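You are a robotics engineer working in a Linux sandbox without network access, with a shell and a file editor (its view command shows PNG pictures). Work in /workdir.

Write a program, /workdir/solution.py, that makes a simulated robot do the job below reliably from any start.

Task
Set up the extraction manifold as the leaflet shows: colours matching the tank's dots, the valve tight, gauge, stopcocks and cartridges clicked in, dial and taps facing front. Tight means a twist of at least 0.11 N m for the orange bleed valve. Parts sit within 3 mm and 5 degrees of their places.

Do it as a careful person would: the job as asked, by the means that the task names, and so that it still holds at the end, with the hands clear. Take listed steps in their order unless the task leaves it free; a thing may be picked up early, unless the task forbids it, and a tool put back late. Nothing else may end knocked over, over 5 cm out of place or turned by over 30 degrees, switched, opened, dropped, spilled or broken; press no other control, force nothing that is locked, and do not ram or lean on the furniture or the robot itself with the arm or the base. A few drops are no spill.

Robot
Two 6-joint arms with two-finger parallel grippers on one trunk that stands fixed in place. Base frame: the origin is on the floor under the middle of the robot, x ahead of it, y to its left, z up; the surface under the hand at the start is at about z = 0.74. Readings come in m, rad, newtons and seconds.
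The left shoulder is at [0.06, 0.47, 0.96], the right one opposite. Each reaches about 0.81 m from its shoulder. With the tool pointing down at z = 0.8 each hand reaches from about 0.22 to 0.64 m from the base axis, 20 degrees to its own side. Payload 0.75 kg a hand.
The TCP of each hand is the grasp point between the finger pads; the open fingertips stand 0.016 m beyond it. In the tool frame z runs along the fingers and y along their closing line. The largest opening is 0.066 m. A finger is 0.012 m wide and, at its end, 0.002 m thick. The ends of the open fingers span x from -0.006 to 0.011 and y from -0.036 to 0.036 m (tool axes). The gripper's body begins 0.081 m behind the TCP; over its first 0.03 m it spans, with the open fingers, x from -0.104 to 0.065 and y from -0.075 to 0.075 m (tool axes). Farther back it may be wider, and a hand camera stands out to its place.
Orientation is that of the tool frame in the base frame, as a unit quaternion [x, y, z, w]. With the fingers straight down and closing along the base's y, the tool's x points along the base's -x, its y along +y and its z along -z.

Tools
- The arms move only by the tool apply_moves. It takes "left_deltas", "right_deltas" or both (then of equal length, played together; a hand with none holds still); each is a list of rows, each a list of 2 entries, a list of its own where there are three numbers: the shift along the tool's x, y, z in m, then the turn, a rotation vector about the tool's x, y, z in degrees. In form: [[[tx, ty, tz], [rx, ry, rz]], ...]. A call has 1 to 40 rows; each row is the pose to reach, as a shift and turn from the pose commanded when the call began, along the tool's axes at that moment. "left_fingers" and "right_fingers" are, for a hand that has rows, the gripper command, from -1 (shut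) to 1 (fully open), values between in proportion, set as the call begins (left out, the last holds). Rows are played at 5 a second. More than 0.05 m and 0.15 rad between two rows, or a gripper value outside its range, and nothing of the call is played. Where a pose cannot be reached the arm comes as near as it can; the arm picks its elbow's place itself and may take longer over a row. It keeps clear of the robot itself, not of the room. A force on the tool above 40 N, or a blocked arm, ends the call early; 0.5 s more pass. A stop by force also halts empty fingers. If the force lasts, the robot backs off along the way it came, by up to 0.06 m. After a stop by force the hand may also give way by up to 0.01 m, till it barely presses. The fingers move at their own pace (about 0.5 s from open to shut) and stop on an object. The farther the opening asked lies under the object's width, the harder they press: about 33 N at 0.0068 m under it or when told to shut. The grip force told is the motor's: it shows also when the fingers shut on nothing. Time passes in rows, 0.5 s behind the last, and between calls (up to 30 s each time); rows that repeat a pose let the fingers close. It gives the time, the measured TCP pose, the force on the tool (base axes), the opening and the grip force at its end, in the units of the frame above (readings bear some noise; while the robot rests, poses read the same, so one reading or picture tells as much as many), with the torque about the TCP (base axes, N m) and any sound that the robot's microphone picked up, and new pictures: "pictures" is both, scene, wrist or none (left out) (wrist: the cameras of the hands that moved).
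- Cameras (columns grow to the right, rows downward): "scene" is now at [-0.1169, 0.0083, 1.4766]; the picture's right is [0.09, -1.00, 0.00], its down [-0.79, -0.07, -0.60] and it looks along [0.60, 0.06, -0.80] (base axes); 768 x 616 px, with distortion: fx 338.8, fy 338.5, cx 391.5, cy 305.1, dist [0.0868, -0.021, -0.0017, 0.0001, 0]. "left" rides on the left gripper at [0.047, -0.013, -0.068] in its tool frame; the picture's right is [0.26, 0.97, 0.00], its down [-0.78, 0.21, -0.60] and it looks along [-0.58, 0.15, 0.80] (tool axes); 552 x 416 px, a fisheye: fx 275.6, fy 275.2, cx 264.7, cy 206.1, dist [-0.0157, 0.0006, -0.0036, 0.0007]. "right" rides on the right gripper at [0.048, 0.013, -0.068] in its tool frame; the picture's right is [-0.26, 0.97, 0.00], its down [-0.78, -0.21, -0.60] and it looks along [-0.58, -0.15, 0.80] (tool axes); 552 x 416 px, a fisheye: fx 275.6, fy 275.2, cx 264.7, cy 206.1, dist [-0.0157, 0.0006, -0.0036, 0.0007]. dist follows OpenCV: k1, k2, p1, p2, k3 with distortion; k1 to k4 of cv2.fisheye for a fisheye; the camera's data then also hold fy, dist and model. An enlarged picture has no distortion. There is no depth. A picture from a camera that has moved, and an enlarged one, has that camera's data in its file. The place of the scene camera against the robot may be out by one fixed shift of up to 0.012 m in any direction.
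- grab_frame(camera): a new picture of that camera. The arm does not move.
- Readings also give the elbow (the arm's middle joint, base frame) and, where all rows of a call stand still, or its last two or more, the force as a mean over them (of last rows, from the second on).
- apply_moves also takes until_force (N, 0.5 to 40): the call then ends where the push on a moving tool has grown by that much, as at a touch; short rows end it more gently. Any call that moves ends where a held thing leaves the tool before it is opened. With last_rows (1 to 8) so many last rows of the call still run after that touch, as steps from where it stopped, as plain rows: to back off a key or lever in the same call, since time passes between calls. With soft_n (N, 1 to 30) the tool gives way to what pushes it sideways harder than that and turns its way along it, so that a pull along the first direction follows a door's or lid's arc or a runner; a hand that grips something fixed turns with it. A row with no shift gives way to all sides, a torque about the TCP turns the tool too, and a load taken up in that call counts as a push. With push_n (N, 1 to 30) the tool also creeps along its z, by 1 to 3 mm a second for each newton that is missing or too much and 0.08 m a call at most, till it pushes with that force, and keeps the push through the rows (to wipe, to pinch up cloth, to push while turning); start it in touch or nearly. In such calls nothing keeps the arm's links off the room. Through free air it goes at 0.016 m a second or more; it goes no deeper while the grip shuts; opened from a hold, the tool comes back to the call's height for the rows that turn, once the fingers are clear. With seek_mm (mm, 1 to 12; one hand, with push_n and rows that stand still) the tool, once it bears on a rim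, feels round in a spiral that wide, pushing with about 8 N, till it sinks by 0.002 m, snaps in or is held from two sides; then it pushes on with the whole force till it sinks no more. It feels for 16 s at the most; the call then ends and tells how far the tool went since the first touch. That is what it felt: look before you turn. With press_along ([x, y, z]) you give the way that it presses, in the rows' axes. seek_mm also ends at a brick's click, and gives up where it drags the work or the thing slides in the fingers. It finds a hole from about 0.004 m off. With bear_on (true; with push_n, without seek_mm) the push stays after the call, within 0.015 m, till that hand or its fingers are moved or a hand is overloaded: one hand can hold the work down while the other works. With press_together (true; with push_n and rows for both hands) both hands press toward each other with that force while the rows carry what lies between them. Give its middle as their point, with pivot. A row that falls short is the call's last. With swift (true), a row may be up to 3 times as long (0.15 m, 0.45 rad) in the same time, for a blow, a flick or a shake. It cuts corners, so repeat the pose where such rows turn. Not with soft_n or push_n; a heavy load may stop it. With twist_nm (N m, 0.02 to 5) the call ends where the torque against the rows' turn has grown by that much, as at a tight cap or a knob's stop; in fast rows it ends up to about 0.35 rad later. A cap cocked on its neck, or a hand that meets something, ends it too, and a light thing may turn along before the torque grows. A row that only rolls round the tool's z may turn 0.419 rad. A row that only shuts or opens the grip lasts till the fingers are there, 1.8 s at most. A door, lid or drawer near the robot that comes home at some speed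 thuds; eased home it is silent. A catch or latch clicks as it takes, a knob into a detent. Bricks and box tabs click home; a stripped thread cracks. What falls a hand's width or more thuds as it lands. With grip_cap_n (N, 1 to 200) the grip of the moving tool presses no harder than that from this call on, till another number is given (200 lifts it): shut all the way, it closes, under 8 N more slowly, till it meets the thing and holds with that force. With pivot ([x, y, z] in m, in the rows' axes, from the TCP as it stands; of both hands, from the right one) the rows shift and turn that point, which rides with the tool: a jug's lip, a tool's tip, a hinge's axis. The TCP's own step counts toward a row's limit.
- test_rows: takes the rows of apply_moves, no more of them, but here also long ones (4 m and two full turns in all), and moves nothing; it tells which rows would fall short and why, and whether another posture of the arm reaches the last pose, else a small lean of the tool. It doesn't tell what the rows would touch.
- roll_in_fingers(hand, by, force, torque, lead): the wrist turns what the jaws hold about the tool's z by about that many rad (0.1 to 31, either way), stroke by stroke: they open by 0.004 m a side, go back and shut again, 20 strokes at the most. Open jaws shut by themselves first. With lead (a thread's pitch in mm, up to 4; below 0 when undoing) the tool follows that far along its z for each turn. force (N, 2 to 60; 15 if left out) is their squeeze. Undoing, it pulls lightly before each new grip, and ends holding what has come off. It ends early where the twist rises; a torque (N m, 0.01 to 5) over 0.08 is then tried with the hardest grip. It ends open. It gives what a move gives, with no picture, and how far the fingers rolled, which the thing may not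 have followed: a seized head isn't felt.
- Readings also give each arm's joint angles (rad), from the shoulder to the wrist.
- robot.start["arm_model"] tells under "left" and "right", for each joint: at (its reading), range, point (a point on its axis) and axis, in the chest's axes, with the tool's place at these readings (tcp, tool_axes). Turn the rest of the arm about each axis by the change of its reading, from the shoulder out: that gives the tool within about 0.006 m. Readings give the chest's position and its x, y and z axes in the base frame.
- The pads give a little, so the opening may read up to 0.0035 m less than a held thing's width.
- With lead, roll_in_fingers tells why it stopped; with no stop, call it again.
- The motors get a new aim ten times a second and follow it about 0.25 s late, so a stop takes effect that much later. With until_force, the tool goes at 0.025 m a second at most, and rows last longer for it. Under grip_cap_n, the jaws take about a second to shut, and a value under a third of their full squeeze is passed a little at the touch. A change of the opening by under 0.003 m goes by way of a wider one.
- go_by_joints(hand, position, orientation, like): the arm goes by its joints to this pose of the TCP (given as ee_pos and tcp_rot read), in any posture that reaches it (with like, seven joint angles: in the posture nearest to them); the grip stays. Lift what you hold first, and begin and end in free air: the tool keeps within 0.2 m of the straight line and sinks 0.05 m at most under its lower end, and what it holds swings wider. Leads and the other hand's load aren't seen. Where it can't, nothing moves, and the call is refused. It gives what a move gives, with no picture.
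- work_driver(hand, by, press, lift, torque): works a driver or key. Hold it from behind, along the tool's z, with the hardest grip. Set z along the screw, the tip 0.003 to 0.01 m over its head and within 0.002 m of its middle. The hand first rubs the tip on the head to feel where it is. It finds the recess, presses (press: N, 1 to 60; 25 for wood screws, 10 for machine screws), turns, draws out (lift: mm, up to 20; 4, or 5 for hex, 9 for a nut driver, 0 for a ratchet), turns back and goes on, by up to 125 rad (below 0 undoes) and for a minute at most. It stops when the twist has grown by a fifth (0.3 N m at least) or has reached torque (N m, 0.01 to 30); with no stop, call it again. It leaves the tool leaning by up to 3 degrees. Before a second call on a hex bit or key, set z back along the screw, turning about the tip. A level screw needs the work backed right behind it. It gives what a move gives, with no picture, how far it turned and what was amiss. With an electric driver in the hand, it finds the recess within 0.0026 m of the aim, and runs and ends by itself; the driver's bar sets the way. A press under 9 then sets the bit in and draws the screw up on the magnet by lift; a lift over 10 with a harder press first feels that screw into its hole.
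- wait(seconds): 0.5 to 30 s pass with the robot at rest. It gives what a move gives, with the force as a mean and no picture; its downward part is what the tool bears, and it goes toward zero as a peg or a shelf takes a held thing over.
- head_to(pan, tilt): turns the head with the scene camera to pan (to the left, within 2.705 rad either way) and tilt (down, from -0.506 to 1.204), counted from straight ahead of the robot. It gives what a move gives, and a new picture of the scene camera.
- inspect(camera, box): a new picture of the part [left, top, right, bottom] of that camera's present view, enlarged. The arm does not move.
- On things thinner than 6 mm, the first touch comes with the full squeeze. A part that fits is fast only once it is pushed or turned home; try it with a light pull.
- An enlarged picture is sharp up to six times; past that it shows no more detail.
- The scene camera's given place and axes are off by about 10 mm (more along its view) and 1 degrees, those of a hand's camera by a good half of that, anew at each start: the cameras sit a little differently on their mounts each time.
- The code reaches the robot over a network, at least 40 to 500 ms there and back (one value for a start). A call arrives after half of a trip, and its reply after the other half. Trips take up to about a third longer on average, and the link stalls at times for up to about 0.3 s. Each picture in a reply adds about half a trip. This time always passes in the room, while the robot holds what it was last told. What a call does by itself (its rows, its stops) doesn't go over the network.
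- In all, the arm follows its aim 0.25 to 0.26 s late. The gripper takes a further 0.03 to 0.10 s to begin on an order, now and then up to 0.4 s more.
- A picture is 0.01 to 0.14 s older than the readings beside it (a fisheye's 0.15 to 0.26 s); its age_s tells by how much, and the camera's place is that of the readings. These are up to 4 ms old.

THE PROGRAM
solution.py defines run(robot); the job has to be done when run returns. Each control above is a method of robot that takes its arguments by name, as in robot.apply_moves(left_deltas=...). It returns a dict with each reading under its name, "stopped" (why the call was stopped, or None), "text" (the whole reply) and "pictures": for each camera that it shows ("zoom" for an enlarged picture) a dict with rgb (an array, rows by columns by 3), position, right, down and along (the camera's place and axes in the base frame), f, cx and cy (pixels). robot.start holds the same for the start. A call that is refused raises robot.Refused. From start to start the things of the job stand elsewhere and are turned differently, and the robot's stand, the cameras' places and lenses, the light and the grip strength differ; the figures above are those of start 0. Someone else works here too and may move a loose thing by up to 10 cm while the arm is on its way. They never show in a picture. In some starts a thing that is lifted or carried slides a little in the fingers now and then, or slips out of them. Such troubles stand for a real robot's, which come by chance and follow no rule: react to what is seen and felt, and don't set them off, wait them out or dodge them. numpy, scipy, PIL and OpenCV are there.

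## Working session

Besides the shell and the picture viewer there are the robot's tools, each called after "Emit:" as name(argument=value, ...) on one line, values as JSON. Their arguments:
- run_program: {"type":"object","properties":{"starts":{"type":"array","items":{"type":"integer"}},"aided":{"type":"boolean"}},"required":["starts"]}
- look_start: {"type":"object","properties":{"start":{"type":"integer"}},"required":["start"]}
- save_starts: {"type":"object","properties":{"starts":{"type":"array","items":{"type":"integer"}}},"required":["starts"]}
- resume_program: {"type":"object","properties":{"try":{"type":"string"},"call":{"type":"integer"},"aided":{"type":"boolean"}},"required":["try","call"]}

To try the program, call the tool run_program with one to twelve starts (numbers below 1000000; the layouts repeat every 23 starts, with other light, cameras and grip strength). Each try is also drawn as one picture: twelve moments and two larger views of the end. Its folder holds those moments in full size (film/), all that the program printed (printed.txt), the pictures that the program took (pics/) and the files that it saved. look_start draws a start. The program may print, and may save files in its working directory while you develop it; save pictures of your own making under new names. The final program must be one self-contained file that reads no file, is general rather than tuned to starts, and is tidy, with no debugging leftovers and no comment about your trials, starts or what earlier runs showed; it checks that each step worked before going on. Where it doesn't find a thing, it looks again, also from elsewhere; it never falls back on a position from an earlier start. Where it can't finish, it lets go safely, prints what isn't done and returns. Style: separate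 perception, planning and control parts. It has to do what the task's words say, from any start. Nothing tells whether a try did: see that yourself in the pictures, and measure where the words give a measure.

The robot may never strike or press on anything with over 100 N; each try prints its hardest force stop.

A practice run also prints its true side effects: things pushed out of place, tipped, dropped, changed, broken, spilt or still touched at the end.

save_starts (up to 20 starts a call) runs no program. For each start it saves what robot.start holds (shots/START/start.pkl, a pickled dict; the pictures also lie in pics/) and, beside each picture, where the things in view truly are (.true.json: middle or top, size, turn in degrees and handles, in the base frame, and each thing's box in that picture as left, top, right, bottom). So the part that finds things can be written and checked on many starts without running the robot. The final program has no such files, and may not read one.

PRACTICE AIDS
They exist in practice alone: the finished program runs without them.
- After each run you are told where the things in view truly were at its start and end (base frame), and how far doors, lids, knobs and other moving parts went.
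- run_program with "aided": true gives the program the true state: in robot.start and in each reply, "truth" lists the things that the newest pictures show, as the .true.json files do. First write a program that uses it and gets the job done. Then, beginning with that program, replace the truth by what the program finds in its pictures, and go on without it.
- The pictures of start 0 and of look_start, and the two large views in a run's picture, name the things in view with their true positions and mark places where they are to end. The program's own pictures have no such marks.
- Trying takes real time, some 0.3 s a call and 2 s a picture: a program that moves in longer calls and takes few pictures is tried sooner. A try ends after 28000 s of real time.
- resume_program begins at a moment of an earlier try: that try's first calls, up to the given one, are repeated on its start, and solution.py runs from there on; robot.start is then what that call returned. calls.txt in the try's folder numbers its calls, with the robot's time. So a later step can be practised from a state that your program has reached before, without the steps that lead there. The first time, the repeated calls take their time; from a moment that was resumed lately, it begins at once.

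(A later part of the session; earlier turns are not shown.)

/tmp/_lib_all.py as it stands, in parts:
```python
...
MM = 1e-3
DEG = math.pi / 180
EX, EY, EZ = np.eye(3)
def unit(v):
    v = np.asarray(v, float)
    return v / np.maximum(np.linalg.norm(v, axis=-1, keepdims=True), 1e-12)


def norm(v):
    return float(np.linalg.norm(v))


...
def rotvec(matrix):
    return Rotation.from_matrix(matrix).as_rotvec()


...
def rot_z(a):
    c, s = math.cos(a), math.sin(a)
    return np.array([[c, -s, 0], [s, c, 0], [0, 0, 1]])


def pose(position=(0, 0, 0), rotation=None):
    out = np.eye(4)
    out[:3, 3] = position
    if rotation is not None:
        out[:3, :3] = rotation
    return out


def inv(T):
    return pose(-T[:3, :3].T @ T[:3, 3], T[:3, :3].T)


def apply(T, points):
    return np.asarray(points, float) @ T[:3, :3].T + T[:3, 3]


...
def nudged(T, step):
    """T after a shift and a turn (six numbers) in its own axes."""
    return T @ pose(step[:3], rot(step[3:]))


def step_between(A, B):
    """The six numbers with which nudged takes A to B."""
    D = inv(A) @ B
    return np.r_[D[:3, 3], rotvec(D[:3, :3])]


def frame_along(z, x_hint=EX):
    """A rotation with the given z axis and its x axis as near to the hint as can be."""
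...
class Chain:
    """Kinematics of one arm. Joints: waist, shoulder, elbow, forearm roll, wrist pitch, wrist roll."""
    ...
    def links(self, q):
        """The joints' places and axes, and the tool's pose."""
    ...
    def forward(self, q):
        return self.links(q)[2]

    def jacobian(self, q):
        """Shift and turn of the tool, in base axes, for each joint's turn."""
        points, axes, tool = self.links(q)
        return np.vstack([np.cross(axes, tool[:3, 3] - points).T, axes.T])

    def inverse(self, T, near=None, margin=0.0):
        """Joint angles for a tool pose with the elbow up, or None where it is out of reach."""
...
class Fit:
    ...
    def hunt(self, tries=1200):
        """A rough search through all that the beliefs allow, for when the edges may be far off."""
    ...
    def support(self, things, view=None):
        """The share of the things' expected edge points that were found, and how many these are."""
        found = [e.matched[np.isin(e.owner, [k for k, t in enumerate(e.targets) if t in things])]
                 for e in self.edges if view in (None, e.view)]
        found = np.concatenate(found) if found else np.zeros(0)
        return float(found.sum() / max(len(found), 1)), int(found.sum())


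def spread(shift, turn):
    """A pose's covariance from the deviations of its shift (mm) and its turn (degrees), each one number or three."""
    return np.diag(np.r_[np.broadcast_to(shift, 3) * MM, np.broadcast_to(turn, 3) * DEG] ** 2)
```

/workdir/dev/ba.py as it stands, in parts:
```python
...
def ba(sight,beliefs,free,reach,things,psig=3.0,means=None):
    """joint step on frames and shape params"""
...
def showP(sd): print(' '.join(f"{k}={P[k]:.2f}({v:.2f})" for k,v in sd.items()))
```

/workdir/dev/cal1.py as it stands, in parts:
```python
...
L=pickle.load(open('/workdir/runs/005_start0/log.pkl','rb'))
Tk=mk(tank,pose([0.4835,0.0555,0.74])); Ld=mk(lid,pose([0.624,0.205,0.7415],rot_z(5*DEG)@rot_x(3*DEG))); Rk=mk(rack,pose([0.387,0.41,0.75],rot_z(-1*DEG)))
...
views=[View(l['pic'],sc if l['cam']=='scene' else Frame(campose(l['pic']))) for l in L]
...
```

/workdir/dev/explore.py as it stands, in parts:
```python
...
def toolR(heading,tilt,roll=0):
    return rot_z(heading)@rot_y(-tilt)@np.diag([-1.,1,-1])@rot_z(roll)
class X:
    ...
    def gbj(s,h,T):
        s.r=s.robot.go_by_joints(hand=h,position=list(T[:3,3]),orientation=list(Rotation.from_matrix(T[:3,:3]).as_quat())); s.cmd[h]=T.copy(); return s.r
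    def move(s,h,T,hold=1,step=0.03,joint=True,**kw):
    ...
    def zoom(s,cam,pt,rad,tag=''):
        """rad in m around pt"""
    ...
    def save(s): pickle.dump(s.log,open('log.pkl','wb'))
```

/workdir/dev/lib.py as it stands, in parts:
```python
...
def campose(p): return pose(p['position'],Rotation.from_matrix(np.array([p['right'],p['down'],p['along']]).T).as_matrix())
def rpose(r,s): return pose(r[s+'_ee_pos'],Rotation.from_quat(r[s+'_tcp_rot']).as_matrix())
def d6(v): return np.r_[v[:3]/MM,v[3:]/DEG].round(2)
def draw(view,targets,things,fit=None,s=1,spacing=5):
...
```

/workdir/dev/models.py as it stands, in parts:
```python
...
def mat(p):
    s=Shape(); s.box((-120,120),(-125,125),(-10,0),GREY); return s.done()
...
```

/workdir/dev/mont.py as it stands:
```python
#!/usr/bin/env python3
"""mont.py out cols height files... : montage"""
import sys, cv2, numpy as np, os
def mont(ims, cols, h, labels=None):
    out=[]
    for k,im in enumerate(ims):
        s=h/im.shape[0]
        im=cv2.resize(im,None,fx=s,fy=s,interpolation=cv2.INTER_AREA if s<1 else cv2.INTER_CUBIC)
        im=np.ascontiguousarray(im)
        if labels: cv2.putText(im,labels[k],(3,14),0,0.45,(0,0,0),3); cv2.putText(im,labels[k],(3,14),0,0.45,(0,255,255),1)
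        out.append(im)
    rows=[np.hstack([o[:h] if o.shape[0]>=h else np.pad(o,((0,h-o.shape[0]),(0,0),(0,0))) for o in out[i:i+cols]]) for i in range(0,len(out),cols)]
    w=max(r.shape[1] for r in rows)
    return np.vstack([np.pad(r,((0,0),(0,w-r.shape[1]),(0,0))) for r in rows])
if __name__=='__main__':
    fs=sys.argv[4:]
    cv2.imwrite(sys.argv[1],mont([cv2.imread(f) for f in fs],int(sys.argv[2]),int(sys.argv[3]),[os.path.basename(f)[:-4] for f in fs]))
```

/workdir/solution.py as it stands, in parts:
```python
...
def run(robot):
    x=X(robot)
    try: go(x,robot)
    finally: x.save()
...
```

View /tmp/m.png

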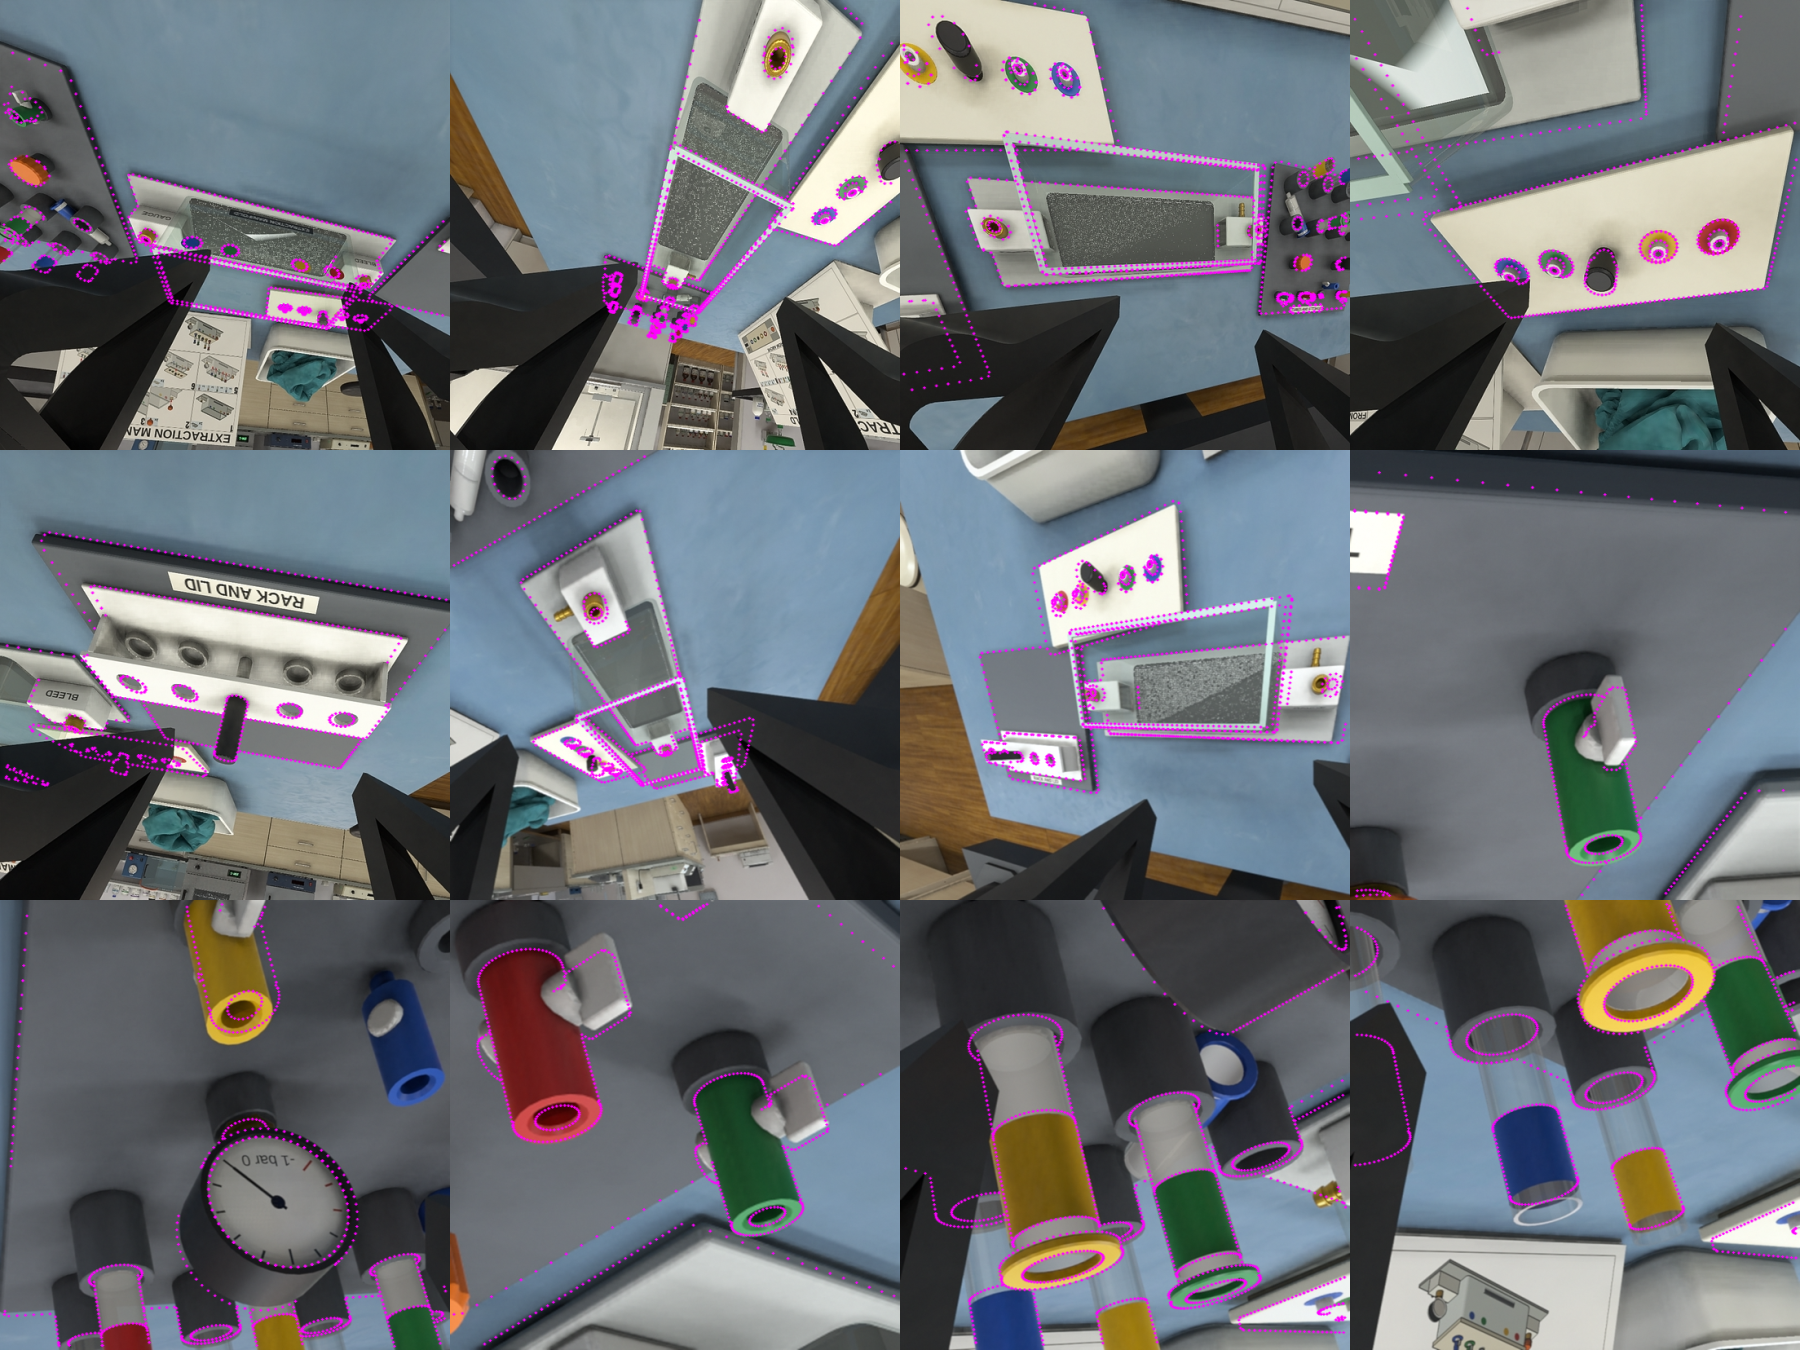

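```bash
cd /workdir; cat > dev/cal3.py <<'EOF'
exec(open('/workdir/dev/cal1.py').read().split("if __name__")[0])
a,b=pickle.load(open('/tmp/cal2.pkl','rb'))
for v,T in zip(views,a): v.camera.local=T
for t,T in zip(things,b): t.local=T
views[16].camera.local=nudged(campose(L[16]['pic']),np.r_[.003,.003,-.005,1*DEG,-1*DEG,0]); views[17].camera.local=nudged(campose(L[17]['pic']),np.r_[.003,.003,-.005,1*DEG,-1*DEG,0])
fixed={'h_y1','h_y2','lby','lbz0','lbz1','wy','wx','s_tr','c_tr','c_z0','g_sr','g_n0','g_n1','g_nr','v_sr','v_n0','v_nr','h_r','hs_r','hg_r','lz0','s_z0'}
free=[k for k in P if k not in fixed]
flat=spread((3,3,0.01),(0.01,0.01,1))
means={Rk:pose([0.387,0.41,0.75],rot_z(-1*DEG)),Ty:pose([0.4627,-0.2668,0.75],rot_z(-3.8*DEG))}
for p in parts: means[p]=p.local.copy()
for it,reach in enumerate([5,4,4,3,3,2,2,1.5,1.5,1,1]):
    if it in (3,6):
        for i in range(4,49):
            v=views[i]; best=None
            for T in (v.camera.local.copy(),campose(L[i]['pic'])):
                v.camera.local=T.copy(); f=Fit([(v,tg,things)],{v.camera:spread(6,2)})
                if best is not None: f.hunt()
                f.run([4*MM,2*MM]); s=f.support(tg)[1]
                if best is None or s>best[0]*1.05: best=(s,v.camera.local.copy())
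            v.camera.local=best[1]
    bel={v.camera:spread(8,2) for v in views}; bel.update({Tk:flat,Mt:flat,Ld:spread(2,2),Rk:spread((.4,.4,.01),(.01,.01,.5)),Ty:spread((.4,.4,.01),(.01,.01,.3))})
    bel.update({p:spread((.3,.3,.05),(.3,.3,1)) for p in parts})
    F,sd=ba([(v,tg,things) for v in views],bel,free,reach*MM,things,means=means)
    print(it,np.mean(np.concatenate([e.matched for e in F.edges])).round(3),flush=True)
showP(sd); print(Tk.local[:3,3],rotvec(Tk.local[:3,:3])/DEG,Ld.local[:3,3],rotvec(Ld.local[:3,:3])/DEG)
pickle.dump(([v.camera.local for v in views],[t.local for t in things]),open('/workdir/dev/cal3.pkl','wb'))
json.dump(P,open('/workdir/dev/P.json','w'))
cv2.imwrite('/tmp/m.png',mont([draw(views[i],tg,things,F) for i in (0,3,8,11,16,20,26,41)],4,450))
EOF
time python3 dev/cal3.py
```

```text
0 0.594
1 0.665
2 0.67
3 0.671
4 0.671
5 0.666
6 0.668
7 0.666
8 0.668
9 0.665
10 0.667
bx=55.52(0.05) by=182.61(0.08) bz=6.30(0.12) kx=18.77(0.08) ky0=116.31(0.15) ky1=179.84(0.08) kz=38.56(0.11) py=159.13(0.06) pr=8.42(0.04) pz=51.16(0.10) pb=4.60(0.06) rx=50.25(0.03) ry=115.73(0.04) rz=111.27(0.26) rw=5.87(0.02) rh=0.00(0.50) dx=50.97(0.07) dz=95.20(0.11) dr=8.94(0.03) d1=41.35(0.03) d2=82.71(0.04) lx=53.02(0.09) ly=118.45(0.06) lz1=13.17(0.10) ldr=13.54(0.03) lpr=6.00(0.05) lpz=20.37(0.11) lpb=2.95(0.05) lkr=10.84(0.07) lkz0=22.31(0.31) lkz1=40.46(0.17) lsr=7.84(0.12) ax=40.97(0.06) ay=107.03(0.07) az=0.35(0.09) tx=22.10(0.07) ty=106.84(0.11) tz0=34.16(0.37) tz1=38.05(0.09) hr=8.79(0.03) apr=7.77(0.05) apz=86.09(0.19) s_r=5.98(0.02) s_z1=31.56(0.08) s_b=3.12(0.04) s_cz=15.58(0.09) s_cr=3.78(0.05) s_c0=7.84(0.10) s_c1=6.73(0.08) s_f=14.92(0.07) s_fh=5.73(0.06) s_fw=1.29(0.05) c_r=7.89(0.02) c_b0=46.68(0.07) c_b1=66.69(0.08) c_f0=70.95(0.08) c_f1=72.55(0.07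) c_fr=10.39(0.02) c_fb=6.68(0.03) c_wr=7.81(0.02) t_r=8.02(0.03) t_b0=52.52(0.08) t_b1=67.04(0.11) g_r=21.02(0.03) g_z=40.29(0.08) g_f=11.02(0.29) g_k=7.82(0.30) g_dr=18.62(0.04) v_r=12.90(0.04) v_z0=17.75(0.08) v_z1=23.50(0.25) v_tr=12.83(0.04) yx=116.03(0.09) yy=114.89(0.05) h_t=89.27(0.08) h_c=29.09(0.08) h_g=-30.43(0.09) h_s=-87.81(0.13) h_b=8.18(0.02) h_z=28.03(0.05) hs_z=8.35(0.16) hs_b=3.39(0.10) hg_z=15.12(0.31) hg_b=8.34(0.06) ylx=-115.55(0.09) ylw=5.62(0.05) yly=45.46(0.10)
[0.4852 0.0593 0.7401] [-0.0245 -0.1287  0.0887] [0.6241 0.2055 0.7435] [-0.2439  2.9429  4.618 ]
real	3m56.705s
user	5m25.516s
sys	0m2.751s
```

View /tmp/m.png

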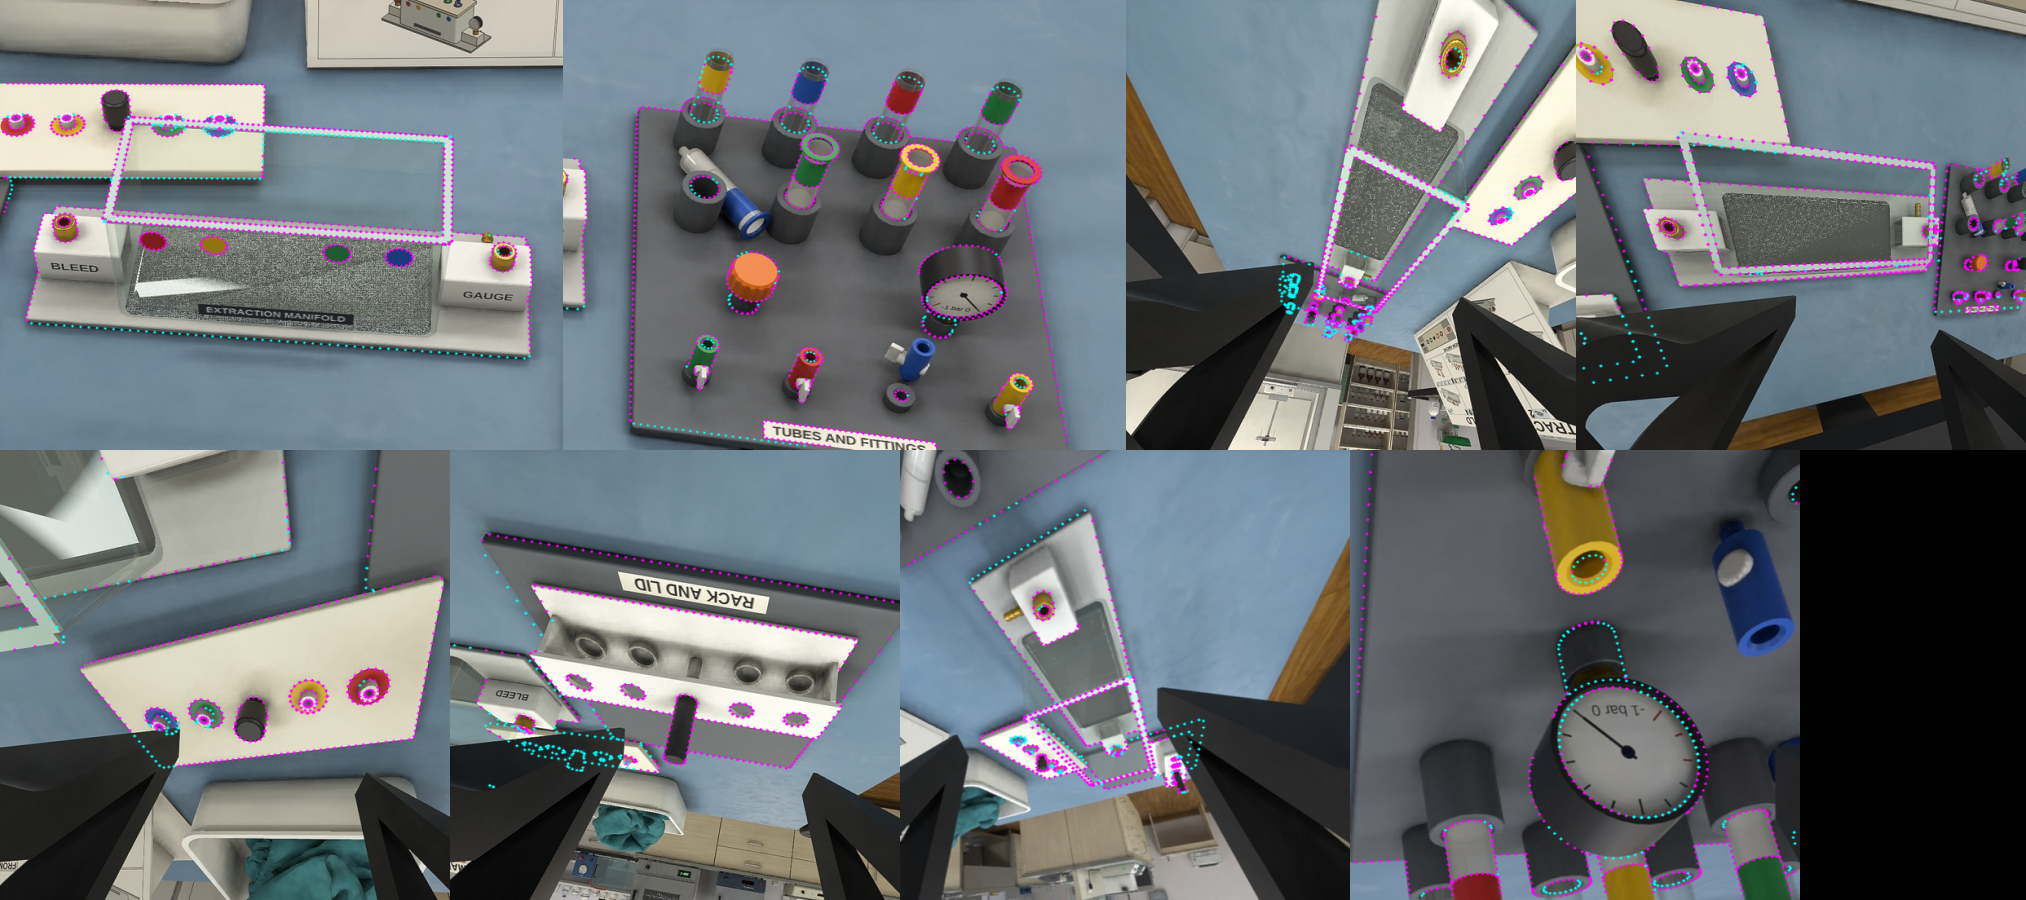

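```bash
cd /workdir; cat > dev/cal4.py <<'EOF'
exec(open('/workdir/dev/lib.py').read())
from scipy.optimize import least_squares
L=pickle.load(open('/workdir/runs/005_start0/log.pkl','rb')); cams,_=pickle.load(open('/workdir/dev/cal3.pkl','rb'))
st=pickle.load(open('/workdir/shots/0/start.pkl','rb'))
def mount(h):
    s=1 if h=='left' else -1
    z=unit([-0.5765,0.153*s,0.8025]); return pose([0.0475,-0.0125*s,-0.068],frame_along(z,np.array([0.257*s,0.9665,0])))
for h in ('left','right'):
    ch=Chain(st['arm_model'][h],np.array([0,0,0.96])); M=mount(h)
    idx=[i for i,l in enumerate(L) if l['cam']==h and i not in (17,18,21,30,35,38,34,39,40,45)]
    T=[rpose(L[i]['r'],h) for i in idx]; Q=[ch.inverse(t,near=np.array(L[i]['r'][h+'_joint angles'])[ch.USED]) for t,i in zip(T,idx)]
    QC=[ch.inverse(L[i]['cmd'][h],near=q) for i,q in zip(idx,Q)]
    for i,t,q,qc in zip(idx,T,Q,QC):
        E=cams[i]@inv(M); 
        print(i,q.round(2),'err',d6(np.r_[E[:3,3]-t[:3,3],rotvec(E[:3,:3]@t[:3,:3].T)]).round(1),'cmd-q',((qc-q)*1000).round(0))
    def grav(q):
        pts,ax,tool=ch.links(q); ms=[(1,0.8,(pts[1]+pts[2])/2),(2,0.8,(pts[2]+pts[3])/2),(5,0.9,pts[3]+tool[:3,2]*0.09-tool[:3,0]*0.015)]
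        return np.array([sum(m*np.cross(c-pts[j],-EZ*9.8)@ax[j] for k,m,c in ms if k>=j) for j in range(6)])
    def model(x,q,mode):
        dq=x[:6]*DEG
        if mode>=1: dq=dq+x[12:18]*DEG*grav(q)
        if mode>=2: dq=dq+x[18:24]*DEG*np.sin(q)+x[24:30]*DEG*np.cos(q)
        return nudged(ch.forward(q+dq)@M,np.r_[x[6:9]*MM,x[9:12]*DEG])
    for mode in (0,1,2):
        def res(x): return np.concatenate([d6f(step_between(model(x,q,mode),cams[i]))*[1,1,1,4,4,4] for i,q in zip(idx,Q)]+[x/10])
        d6f=lambda v:np.r_[v[:3]/MM,v[3:]/DEG]
        r=least_squares(res,np.zeros(30),loss='soft_l1'); e=r.fun[:-30].reshape(-1,6)/[1,1,1,4,4,4]
        print(h,mode,'rms',np.sqrt((e**2).mean(0)).round(2),r.x[:12+6*(mode>0)+12*(mode>1)].round(1))
EOF
python3 dev/cal4.py
```

```text
4 [ 0.95  0.53  1.09 -0.    1.54  0.95] err [-7.  -2.7  4.7 -2.5  2.2 -2.1] cmd-q [  1.  -2. -16.   2.   2.   1.]
5 [ 1.09  0.42  1.37 -0.37  1.23  1.19] err [-9.1 -0.2  0.3 -1.   2.6 -1.7] cmd-q [  3. -40.   2.  -9.  -6.   4.]
6 [ 0.84  0.19  1.84 -0.04  0.66  0.06] err [-4.4  3.7  4.3 -1.3  0.4 -0.5] cmd-q [ -3. -35.   3.   8.  -9.  -4.]
7 [ 0.72  0.29  1.41  0.01  1.25 -0.08] err [-5.2  0.8  5.2 -2.3  0.9 -1.8] cmd-q [ -4.  -2. -16.   3.   6.  -6.]
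8 [ 0.43  0.3   1.55  0.47  1.05 -1.15] err [ 0.8  4.8  8.  -2.5 -1.3 -0.5] cmd-q [-3. -7. -2.  4. -0. -2.]
9 [0.81 0.46 1.19 0.   1.31 1.01] err [-5.1 -0.6  5.3 -2.6  1.3 -2. ] cmd-q [ 5. -9. -9. -4. -2.  8.]
10 [ 0.72  0.44  1.27  0.02  1.28 -1.08] err [-3.5  1.7  5.2 -2.4  0.4 -1.6] cmd-q [  1. -40.  -4.  -3.   0.   3.]
11 [ 0.85  0.22  1.52 -0.03  0.95 -2.54] err [-2.5  2.1  5.8 -2.   0.  -1.3] cmd-q [  5. -44.   8.  -6.  -9.   2.]
12 [ 0.73  0.    2.26  0.28  0.18 -0.34] err [-1.4  8.8  3.9 -0.6 -0.8  0.8] cmd-q [ -2. -30.   4.  14. -11. -11.]
13 [ 1.23  0.27  1.84 -0.69  0.78  1.36] err [-9.1  4.2 -2.4  0.3  1.8 -0.3] cmd-q [  2.   1. -26.   0.  14.  -2.]
14 [ 1.16  0.31  1.24 -0.28  1.49  1.16] err [-10.1  -1.6   1.4  -0.9   2.6  -2.4] cmd-q [ -3.  -2. -19.   1.   6.  -5.]
15 [ 0.95  0.53  1.1  -0.    1.53  0.95] err [-6.8 -2.6  4.6 -2.5  2.2 -2.1] cmd-q [  3.  -6. -21.   0.  13.   1.]
16 [ 0.42  0.61  1.27 -0.01  0.97  0.03] err [-2.1  4.3  4.9 -2.4  0.2 -1.2] cmd-q [-1. -5. -3.  2. -3. -3.]
19 [ 0.13 -0.22  2.3   0.02  0.89 -0.08] err [-3.4  0.9  3.8 -2.3 -0.6 -0.4] cmd-q [ -3. -24.  11.   3. -16.  -5.]
20 [ 0.01 -0.6   2.91  0.68  0.2  -0.82] err [-5.4  8.5  3.7 -0.1 -1.1  1.1] cmd-q [  1. -15.  -2. -19.  -2.  23.]
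left 0 rms [2.03 1.44 0.77 0.22 0.18 0.17] [-0.7 -0.5  0.9  3.1 -1.2 -2.3  1.7  0.8 -5.8  0.1 -0.3  0.7]
left 1 rms [1.92 1.32 0.68 0.23 0.18 0.19] [-0.8 -0.6 -0.3  3.1 -1.2 -2.2  1.6  1.1 -6.   0.1 -0.4  0.7  0.   0.   0.3  0.4 -0.3 -2.4]
left 2 rms [0.9  0.46 0.43 0.23 0.27 0.1 ] [ -0.8   2.3  -3.6   3.3   0.4  -2.    1.1   0.9  -4.    0.3  -0.5   0.9  -0.   -1.3   1.3  -0.4  -2.3 -11.    0.9   8.9  -0.4   0.2  -1.4   0.5  -0.8   3.1  -0.   -0.3
   0.2  -0.1]
22 [ 0.98  0.6   0.97 -0.    1.59  0.98] err [-3.8 -3.8 -3.2  0.4 -0.1 -0.8] cmd-q [ -3.  -0. -19.   3.   4.   1.]
23 [ 1.11  0.49  1.27 -0.37  1.27  1.19] err [-3.2 -4.5 -3.4  0.7  0.4 -0.4] cmd-q [  2. -44.  -1.  -8.  -2.   4.]
24 [ 0.87  0.23  1.78 -0.06  0.67  0.11] err [ 0.9 -3.7 -2.8  0.8 -0.7 -1.2] cmd-q [ -2. -37.  -8.   5.   5.  -8.]
25 [ 0.75  0.34  1.34  0.01  1.27 -0.04] err [ 0.6 -3.5 -3.   0.7 -0.9 -1.1] cmd-q [ -1.   0. -22.   2.   8.  -7.]
26 [ 0.47  0.34  1.5   0.45  1.05 -1.1 ] err [ 4.1 -2.  -2.9  0.8 -1.2 -1.8] cmd-q [ -1. -21.   3.   8.  -7.  -5.]
27 [ 0.84  0.52  1.09 -0.01  1.35  1.04] err [-2.9 -3.6 -3.5  0.6 -0.2 -0.8] cmd-q [  1. -12.  -2.  -3.   0.   4.]
28 [ 0.76  0.5   1.18  0.01  1.31 -1.04] err [ 3.2 -0.7 -2.   1.2 -1.2 -0.9] cmd-q [ -2. -49.   2.  -0.  -3.  -8.]
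29 [ 0.88  0.27  1.46 -0.05  0.97 -2.49] err [-0.3  4.5 -0.2  2.  -0.1 -0.4] cmd-q [  0. -42.   1.   4.  -7.  -5.]
31 [ 1.24  0.33  1.74 -0.66  0.82  1.34] err [-4.3 -4.  -5.   0.7  0.2 -0.7] cmd-q [  7.  -1. -11. -11.   5.  11.]
32 [ 1.18  0.39  1.12 -0.28  1.53  1.17] err [-4.6 -3.6 -3.   0.5 -0.  -0.6] cmd-q [ -5.  -7. -14.  -0.   3.  -8.]
33 [ 0.98  0.61  0.95 -0.    1.59  0.98] err [-3.8 -4.1 -3.2  0.4 -0.1 -0.8] cmd-q [ -3. -15.   2.   1.  -3.  -7.]
36 [ 0.36  0.29  1.81  0.    1.09 -0.04] err [ 0.6 -7.4 -0.6  1.   0.7 -0.9] cmd-q [ -1. -48.  19.  -3. -13.  -3.]
37 [0.51 0.68 1.19 0.   1.29 0.11] err [-0.3 -5.2 -2.8  0.3 -1.1 -0.9] cmd-q [  3. -15.   2.  -1.  -3.   2.]
41 [ 0.3  -0.09  2.66  2.55  0.12 -2.63] err [ -4.9 -10.9  -4.9  -1.    0.8  -1.9] cmd-q [ 11. -27.   3.  78.  -3. -67.]
42 [ 0.42  0.05  2.48  0.79  0.12 -0.77] err [ 0.6 -9.5 -1.8 -0.4 -0.8 -2.2] cmd-q [ 161.  219. -272.  476. -239. -355.]
43 [ 0.4   0.11  2.29  0.39  0.23 -0.39] err [ 1.6 -7.  -1.4  0.  -1.  -1.9] cmd-q [  135.   183.  -260. -1032.   -87.  1132.]
44 [ 0.17 -0.06  2.49  0.83  0.78 -1.64] err [ 0.4 -4.6 -2.5 -0.7 -1.2 -2.5] cmd-q [ 235.  178. -173.  228. -298.  -50.]
46 [-0.31  0.11  2.24  0.62  1.06 -1.89] err [ 2.2 -5.2 -3.1 -0.7 -1.  -2. ] cmd-q [ 234.   44.  -36.  234. -267.   -4.]
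47 [ 0.07  0.34  2.04  0.76  0.87 -1.67] err [ 2.9 -4.7 -3.4 -0.6 -0.9 -2.1] cmd-q [ 157.   94. -207.   61. -184.   96.]
48 [ 0.09  0.42  1.82  0.7   0.96 -1.53] err [ 3.3 -4.3 -3.  -0.4 -1.1 -2.1] cmd-q [ 134.   81. -216.    7. -153.  121.]
right 0 rms [1.56 1.64 1.2  0.41 0.26 0.15] [-0.1 -0.7  1.1  0.6 -1.4 -0.9 -3.  -2.7  1.1 -0.2 -1.5  0.8]
right 1 rms [1.5  1.32 0.93 0.44 0.26 0.15] [-0.1 -1.   0.4  0.5 -1.5 -0.9 -2.9 -2.5  0.9 -0.2 -1.5  0.8  0.   0.   0.2  0.3 -0.4  2.5]
right 2 rms [1.13 1.3  0.79 0.41 0.3  0.12] [ 0.  -2.8  1.3  0.3 -1.7 -0.7 -2.5 -2.6  2.3 -0.1 -1.4  0.7  0.  -0.   0.2  0.3 -0.3 -2.8  0.3  1.1 -0.5  0.3  0.1  0.1 -0.5  1.8  0.2  0.2  0.4 -0. ]
```

```bash
cd /workdir; cat >> dev/cal4.py <<'EOF'
    def model2(x,q,mode):
        dq=x[:6]*DEG; dp=x[12:18]*DEG
        if mode==0: dp=dq*x[12]
        if mode>=2: dq=dq+x[21:27]*DEG*grav(q); dp=dp+x[27:33]*DEG*grav(q)
        T=pose(ch.forward(q+dp)[:3,3]+x[18:21]*MM,ch.forward(q+dq)[:3,:3])
        return nudged(T@M,np.r_[x[6:9]*MM,x[9:12]*DEG])
    for mode in (0,1,2):
        def res(x): return np.concatenate([d6f(step_between(model2(x,q,mode),cams[i]))*[1,1,1,4,4,4] for i,q in zip(idx,Q)]+[x/10])
        r=least_squares(res,np.zeros(33),loss='soft_l1'); e=r.fun[:-33].reshape(-1,6)/[1,1,1,4,4,4]
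        print('SEP',h,mode,'rms',np.sqrt((e**2).mean(0)).round(2),r.x[:21+12*(mode>1)].round(1).tolist())
EOF
python3 dev/cal4.py | grep SEP
```

```text
SEP left 0 rms [0.7  0.56 0.48 0.12 0.11 0.18] [-1.1, 0.0, -0.5, 3.1, -0.6, -2.1, 1.0, 3.0, -6.4, 0.2, -0.5, 1.1, 1.2, -0.0, -0.0, 0.0, -0.0, 0.0, -6.1, 2.6, -5.4]
SEP left 1 rms [0.62 0.47 0.48 0.13 0.12 0.17] [-1.1, -0.2, -0.2, 3.1, -0.6, -2.1, 1.0, 2.5, -5.8, 0.2, -0.6, 1.1, -1.2, -0.2, -0.4, 3.6, -1.0, 0.0, -6.5, 2.9, -5.6]
SEP left 2 rms [0.4  0.31 0.43 0.07 0.11 0.15] [-1.2, 0.0, 0.0, 3.1, -0.4, -2.0, 0.7, 0.8, -2.2, 0.4, -0.7, 1.2, -1.2, 0.5, 1.3, 3.5, -1.3, 0.0, -7.5, 4.7, 0.8, -0.0, 0.0, -0.2, -0.7, -0.6, 0.6, -0.0, -0.0, -0.5, 1.0, 1.2, 0.0]
SEP right 0 rms [1.02 1.38 0.56 0.4  0.26 0.14] [-0.2, 0.1, 0.2, 0.6, -1.4, -0.7, -2.4, -2.5, 2.6, -0.2, -1.4, 0.6, 0.9, -0.0, -0.0, -0.0, -0.0, -0.0, -4.1, -2.9, 2.1]
SEP right 1 rms [1.05 1.21 0.49 0.39 0.26 0.13] [-0.4, 0.1, 0.1, 0.6, -1.3, -0.8, -2.4, -2.7, 2.4, -0.2, -1.3, 0.5, 0.2, 0.2, 0.4, 0.3, -1.3, 0.0, -1.5, -4.3, 4.4]
SEP right 2 rms [1.   1.17 0.48 0.38 0.25 0.13] [-0.5, 0.3, 0.3, 0.5, -1.3, -0.8, -2.4, -2.8, 2.8, -0.1, -1.2, 0.5, 0.2, 0.8, 0.1, 0.3, -1.3, -0.0, -1.7, -4.5, 6.1, 0.0, 0.1, -0.2, -0.1, 0.0, 2.6, 0.0, -0.0, 0.1, 0.1, -0.0, 0.0]
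```

```bash
cd /workdir
cat > solution.py <<'EOF'
import sys; sys.path.insert(0,'/workdir/dev')
from explore import *
def run(robot):
    x=X(robot)
    try: go(x,robot)
    finally: x.save()
def go(x,robot):
    x.scene=robot.start['pictures']['scene']
    x.gbj('left',pose([0.25,0.45,1.05],toolR(0,0.2)))
    h='right'; ch=x.ch[h]
    x.gbj(h,pose([0.42,-0.1,0.97],toolR(0.8,0.5)))
    q0=ch.inverse(x.cmd[h]); rng=np.random.default_rng(0); D=[]
    sc=np.array([.004,.012,.009,.006,.008,.006])
    def go_q(q,hold=0):
        T=ch.forward(q); d=step_between(x.cmd[h],T)
        x.r=robot.apply_moves(right_deltas=[[list(d[:3]),list(d[3:]/DEG)]]*(1+hold)); x.cmd[h]=T
        D.append((q.copy(),{k:v for k,v in x.r.items() if k.startswith('right') or k=='t'}))
    q=q0.copy()
    for sg in (1,-1,1):
        for i in range(14):
            q=q+sg*sc*0.6*np.array([1,1,-1,1,1,1]); go_q(q)
        for i in range(3): go_q(q,4)
    for i in range(30):
        q=q0+0.6*(q-q0)+rng.normal(size=6)*sc*1.5
        while norm(step_between(x.cmd[h],ch.forward(q))[:3])>0.045: q=q0+0.6*(q-q0)+rng.normal(size=6)*sc
        go_q(q)
        if i%3==0: go_q(q,4)
    pickle.dump(D,open('fric.pkl','wb'))
    for k,(hd,tl,rl,f) in enumerate([(1.57,1.2,0,1),(1.57,0.6,1.57,1),(1.57,0.6,-1.57,-0.5),(1.57,1.2,1.57,-1),(0,0.3,0,0),(0.8,0.5,2.9,0)]):
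        T=pose([0.36,-0.03,0.97],toolR(hd,tl,rl))
        x.gbj(h,T); x.move(h,T,hold=3,right_fingers=f)
        x.zoom('scene',apply(T,[-0.02,0,-0.09]),0.19,'hand')
        x.zoom('scene',apply(T,[0,0,-0.025]),0.075,'fingers')
        x.zoom(h,apply(T,[0,0,0]),0.06,'fingers')
        x.zoom(h,[0.483,0.055,0.8],0.2,'tank')
EOF
```

```text
(no output)
```

Emit:
run_program(starts=[0])

```text
start 0: the program ran to its end; ended at 131 s after 129 calls; force stops 0; side effects: none; picture: runs/006_start0/film.png
truly, at the start (base frame, m): white tube rack middle [0.387, 0.41, 0.794], turned -91.0 degrees; cream manifold lid middle [0.624, 0.205, 0.764], turned -85.0 degrees; red collection tube middle [0.551, -0.299, 0.787], turned -94.0 degrees; yellow collection tube middle [0.558, -0.192, 0.787], turned -94.0 degrees; green collection tube middle [0.547, -0.353, 0.787], turned -94.0 degrees; blue collection tube middle [0.554, -0.245, 0.787], turned -94.0 degrees; red stopcock middle [0.376, -0.234, 0.766], turned -94.0 degrees; red extraction cartridge middle [0.487, -0.349, 0.786], turned -94.0 degrees; yellow stopcock middle [0.369, -0.342, 0.766], turned -94.0 degrees; yellow extraction cartridge middle [0.491, -0.295, 0.786], turned -94.0 degrees; green stopcock middle [0.379, -0.18, 0.766], turned -94.0 degrees; green extraction cartridge middle [0.494, -0.242, 0.786], turned -94.0 degrees; blue stopcock middle [0.394, -0.292, 0.765], turned 147.0 degrees; blue extraction cartridge middle [0.515, -0.201, 0.759], turned -57.0 degrees; vacuum gauge middle [0.43, -0.319, 0.78], turned -94.0 degrees; orange bleed valve middle [0.437, -0.211, 0.765], turned -94.0 degrees
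truly, at the end (base frame, m): white tube rack middle [0.387, 0.41, 0.794], turned -91.0 degrees; cream manifold lid middle [0.624, 0.205, 0.764], turned -85.0 degrees; red collection tube middle [0.551, -0.299, 0.787], turned -94.0 degrees; yellow collection tube middle [0.558, -0.192, 0.787], turned -94.0 degrees; green collection tube middle [0.547, -0.353, 0.787], turned -94.0 degrees; blue collection tube middle [0.554, -0.245, 0.787], turned -94.0 degrees; red stopcock middle [0.376, -0.234, 0.766], turned -94.0 degrees; red extraction cartridge middle [0.487, -0.349, 0.786], turned -94.0 degrees; yellow stopcock middle [0.369, -0.342, 0.766], turned -94.0 degrees; yellow extraction cartridge middle [0.491, -0.295, 0.786], turned -94.0 degrees; green stopcock middle [0.379, -0.18, 0.766], turned -94.0 degrees; green extraction cartridge middle [0.494, -0.242, 0.786], turned -94.0 degrees; blue stopcock middle [0.394, -0.292, 0.765], turned 147.0 degrees; blue extraction cartridge middle [0.515, -0.201, 0.759], turned -57.0 degrees; vacuum gauge middle [0.43, -0.319, 0.78], turned -94.0 degrees; orange bleed valve middle [0.437, -0.211, 0.765], turned -94.0 degrees
```

```bash
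cd /workdir; D=$(ls -d runs/*/ | tail -1); cat > /tmp/t.py <<EOF
exec(open('/workdir/dev/lib.py').read())
D=pickle.load(open('$D/fric.pkl','rb')); st=pickle.load(open('/workdir/shots/0/start.pkl','rb')); ch=Chain(st['arm_model']['right'],np.array([0,0,0.96]))
qc=np.array([d[0] for d in D]); qj=np.array([np.array(d[1]['right_joint angles'])[ch.USED] for d in D]); qi=np.array([ch.inverse(rpose(d[1],'right')) for d in D])
tau=np.array([ch.jacobian(q).T@np.r_[d[1]['right_ft_force'],d[1]['right_wrist_torque']] for q,d in zip(qj,D)])
E=np.array([d6(step_between(ch.forward(q),rpose(d[1],'right'))) for q,d in zip(qj,D)]); print('read-FK',E.mean(0),E.std(0))
for j in range(6): print(j,np.polyfit((qc-qj)[:,j],tau[:,j],1),np.std(tau[:,j]-np.polyval(np.polyfit((qc-qj)[:,j],tau[:,j],1),(qc-qj)[:,j])).round(3))
im=np.full((6*160,1500,3),255,np.uint8)
for j in range(6):
    m=qc[:,j].mean(); s=70/np.abs(np.r_[qc[:,j],qj[:,j]]-m).max()
    for a,c in ((qc,(0,0,0)),(qj,(0,0,255)),(qi,(255,0,0))):
        p=np.c_[np.arange(len(D))*16+10,160*j+80-(a[:,j]-m)*s].astype(np.int32); cv2.polylines(im,[p],False,c,1,cv2.LINE_AA)
        for k in p: cv2.circle(im,tuple(map(int,k)),2,c,-1)
    cv2.putText(im,f'j{j} +-{70/s:.3f}',(2,160*j+14),0,0.5,(0,128,0),1)
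cv2.imwrite('/tmp/m.png',im)
EOF
python3 /tmp/t.py
```

```text
read-FK [ 0.2249 -0.0423 -0.5819  0.0095 -0.0448  0.0699] [0.317  0.3325 0.3295 0.056  0.0693 0.068 ]
0 [-38.4263   0.0026] 0.315
1 [-6.9616  0.3512] 1.025
2 [-380.9382   -1.6708] 1.9
3 [-15.5837  -0.0283] 0.121
4 [176.1399   0.4378] 1.816
5 [-4.1881  0.0115] 0.05
```

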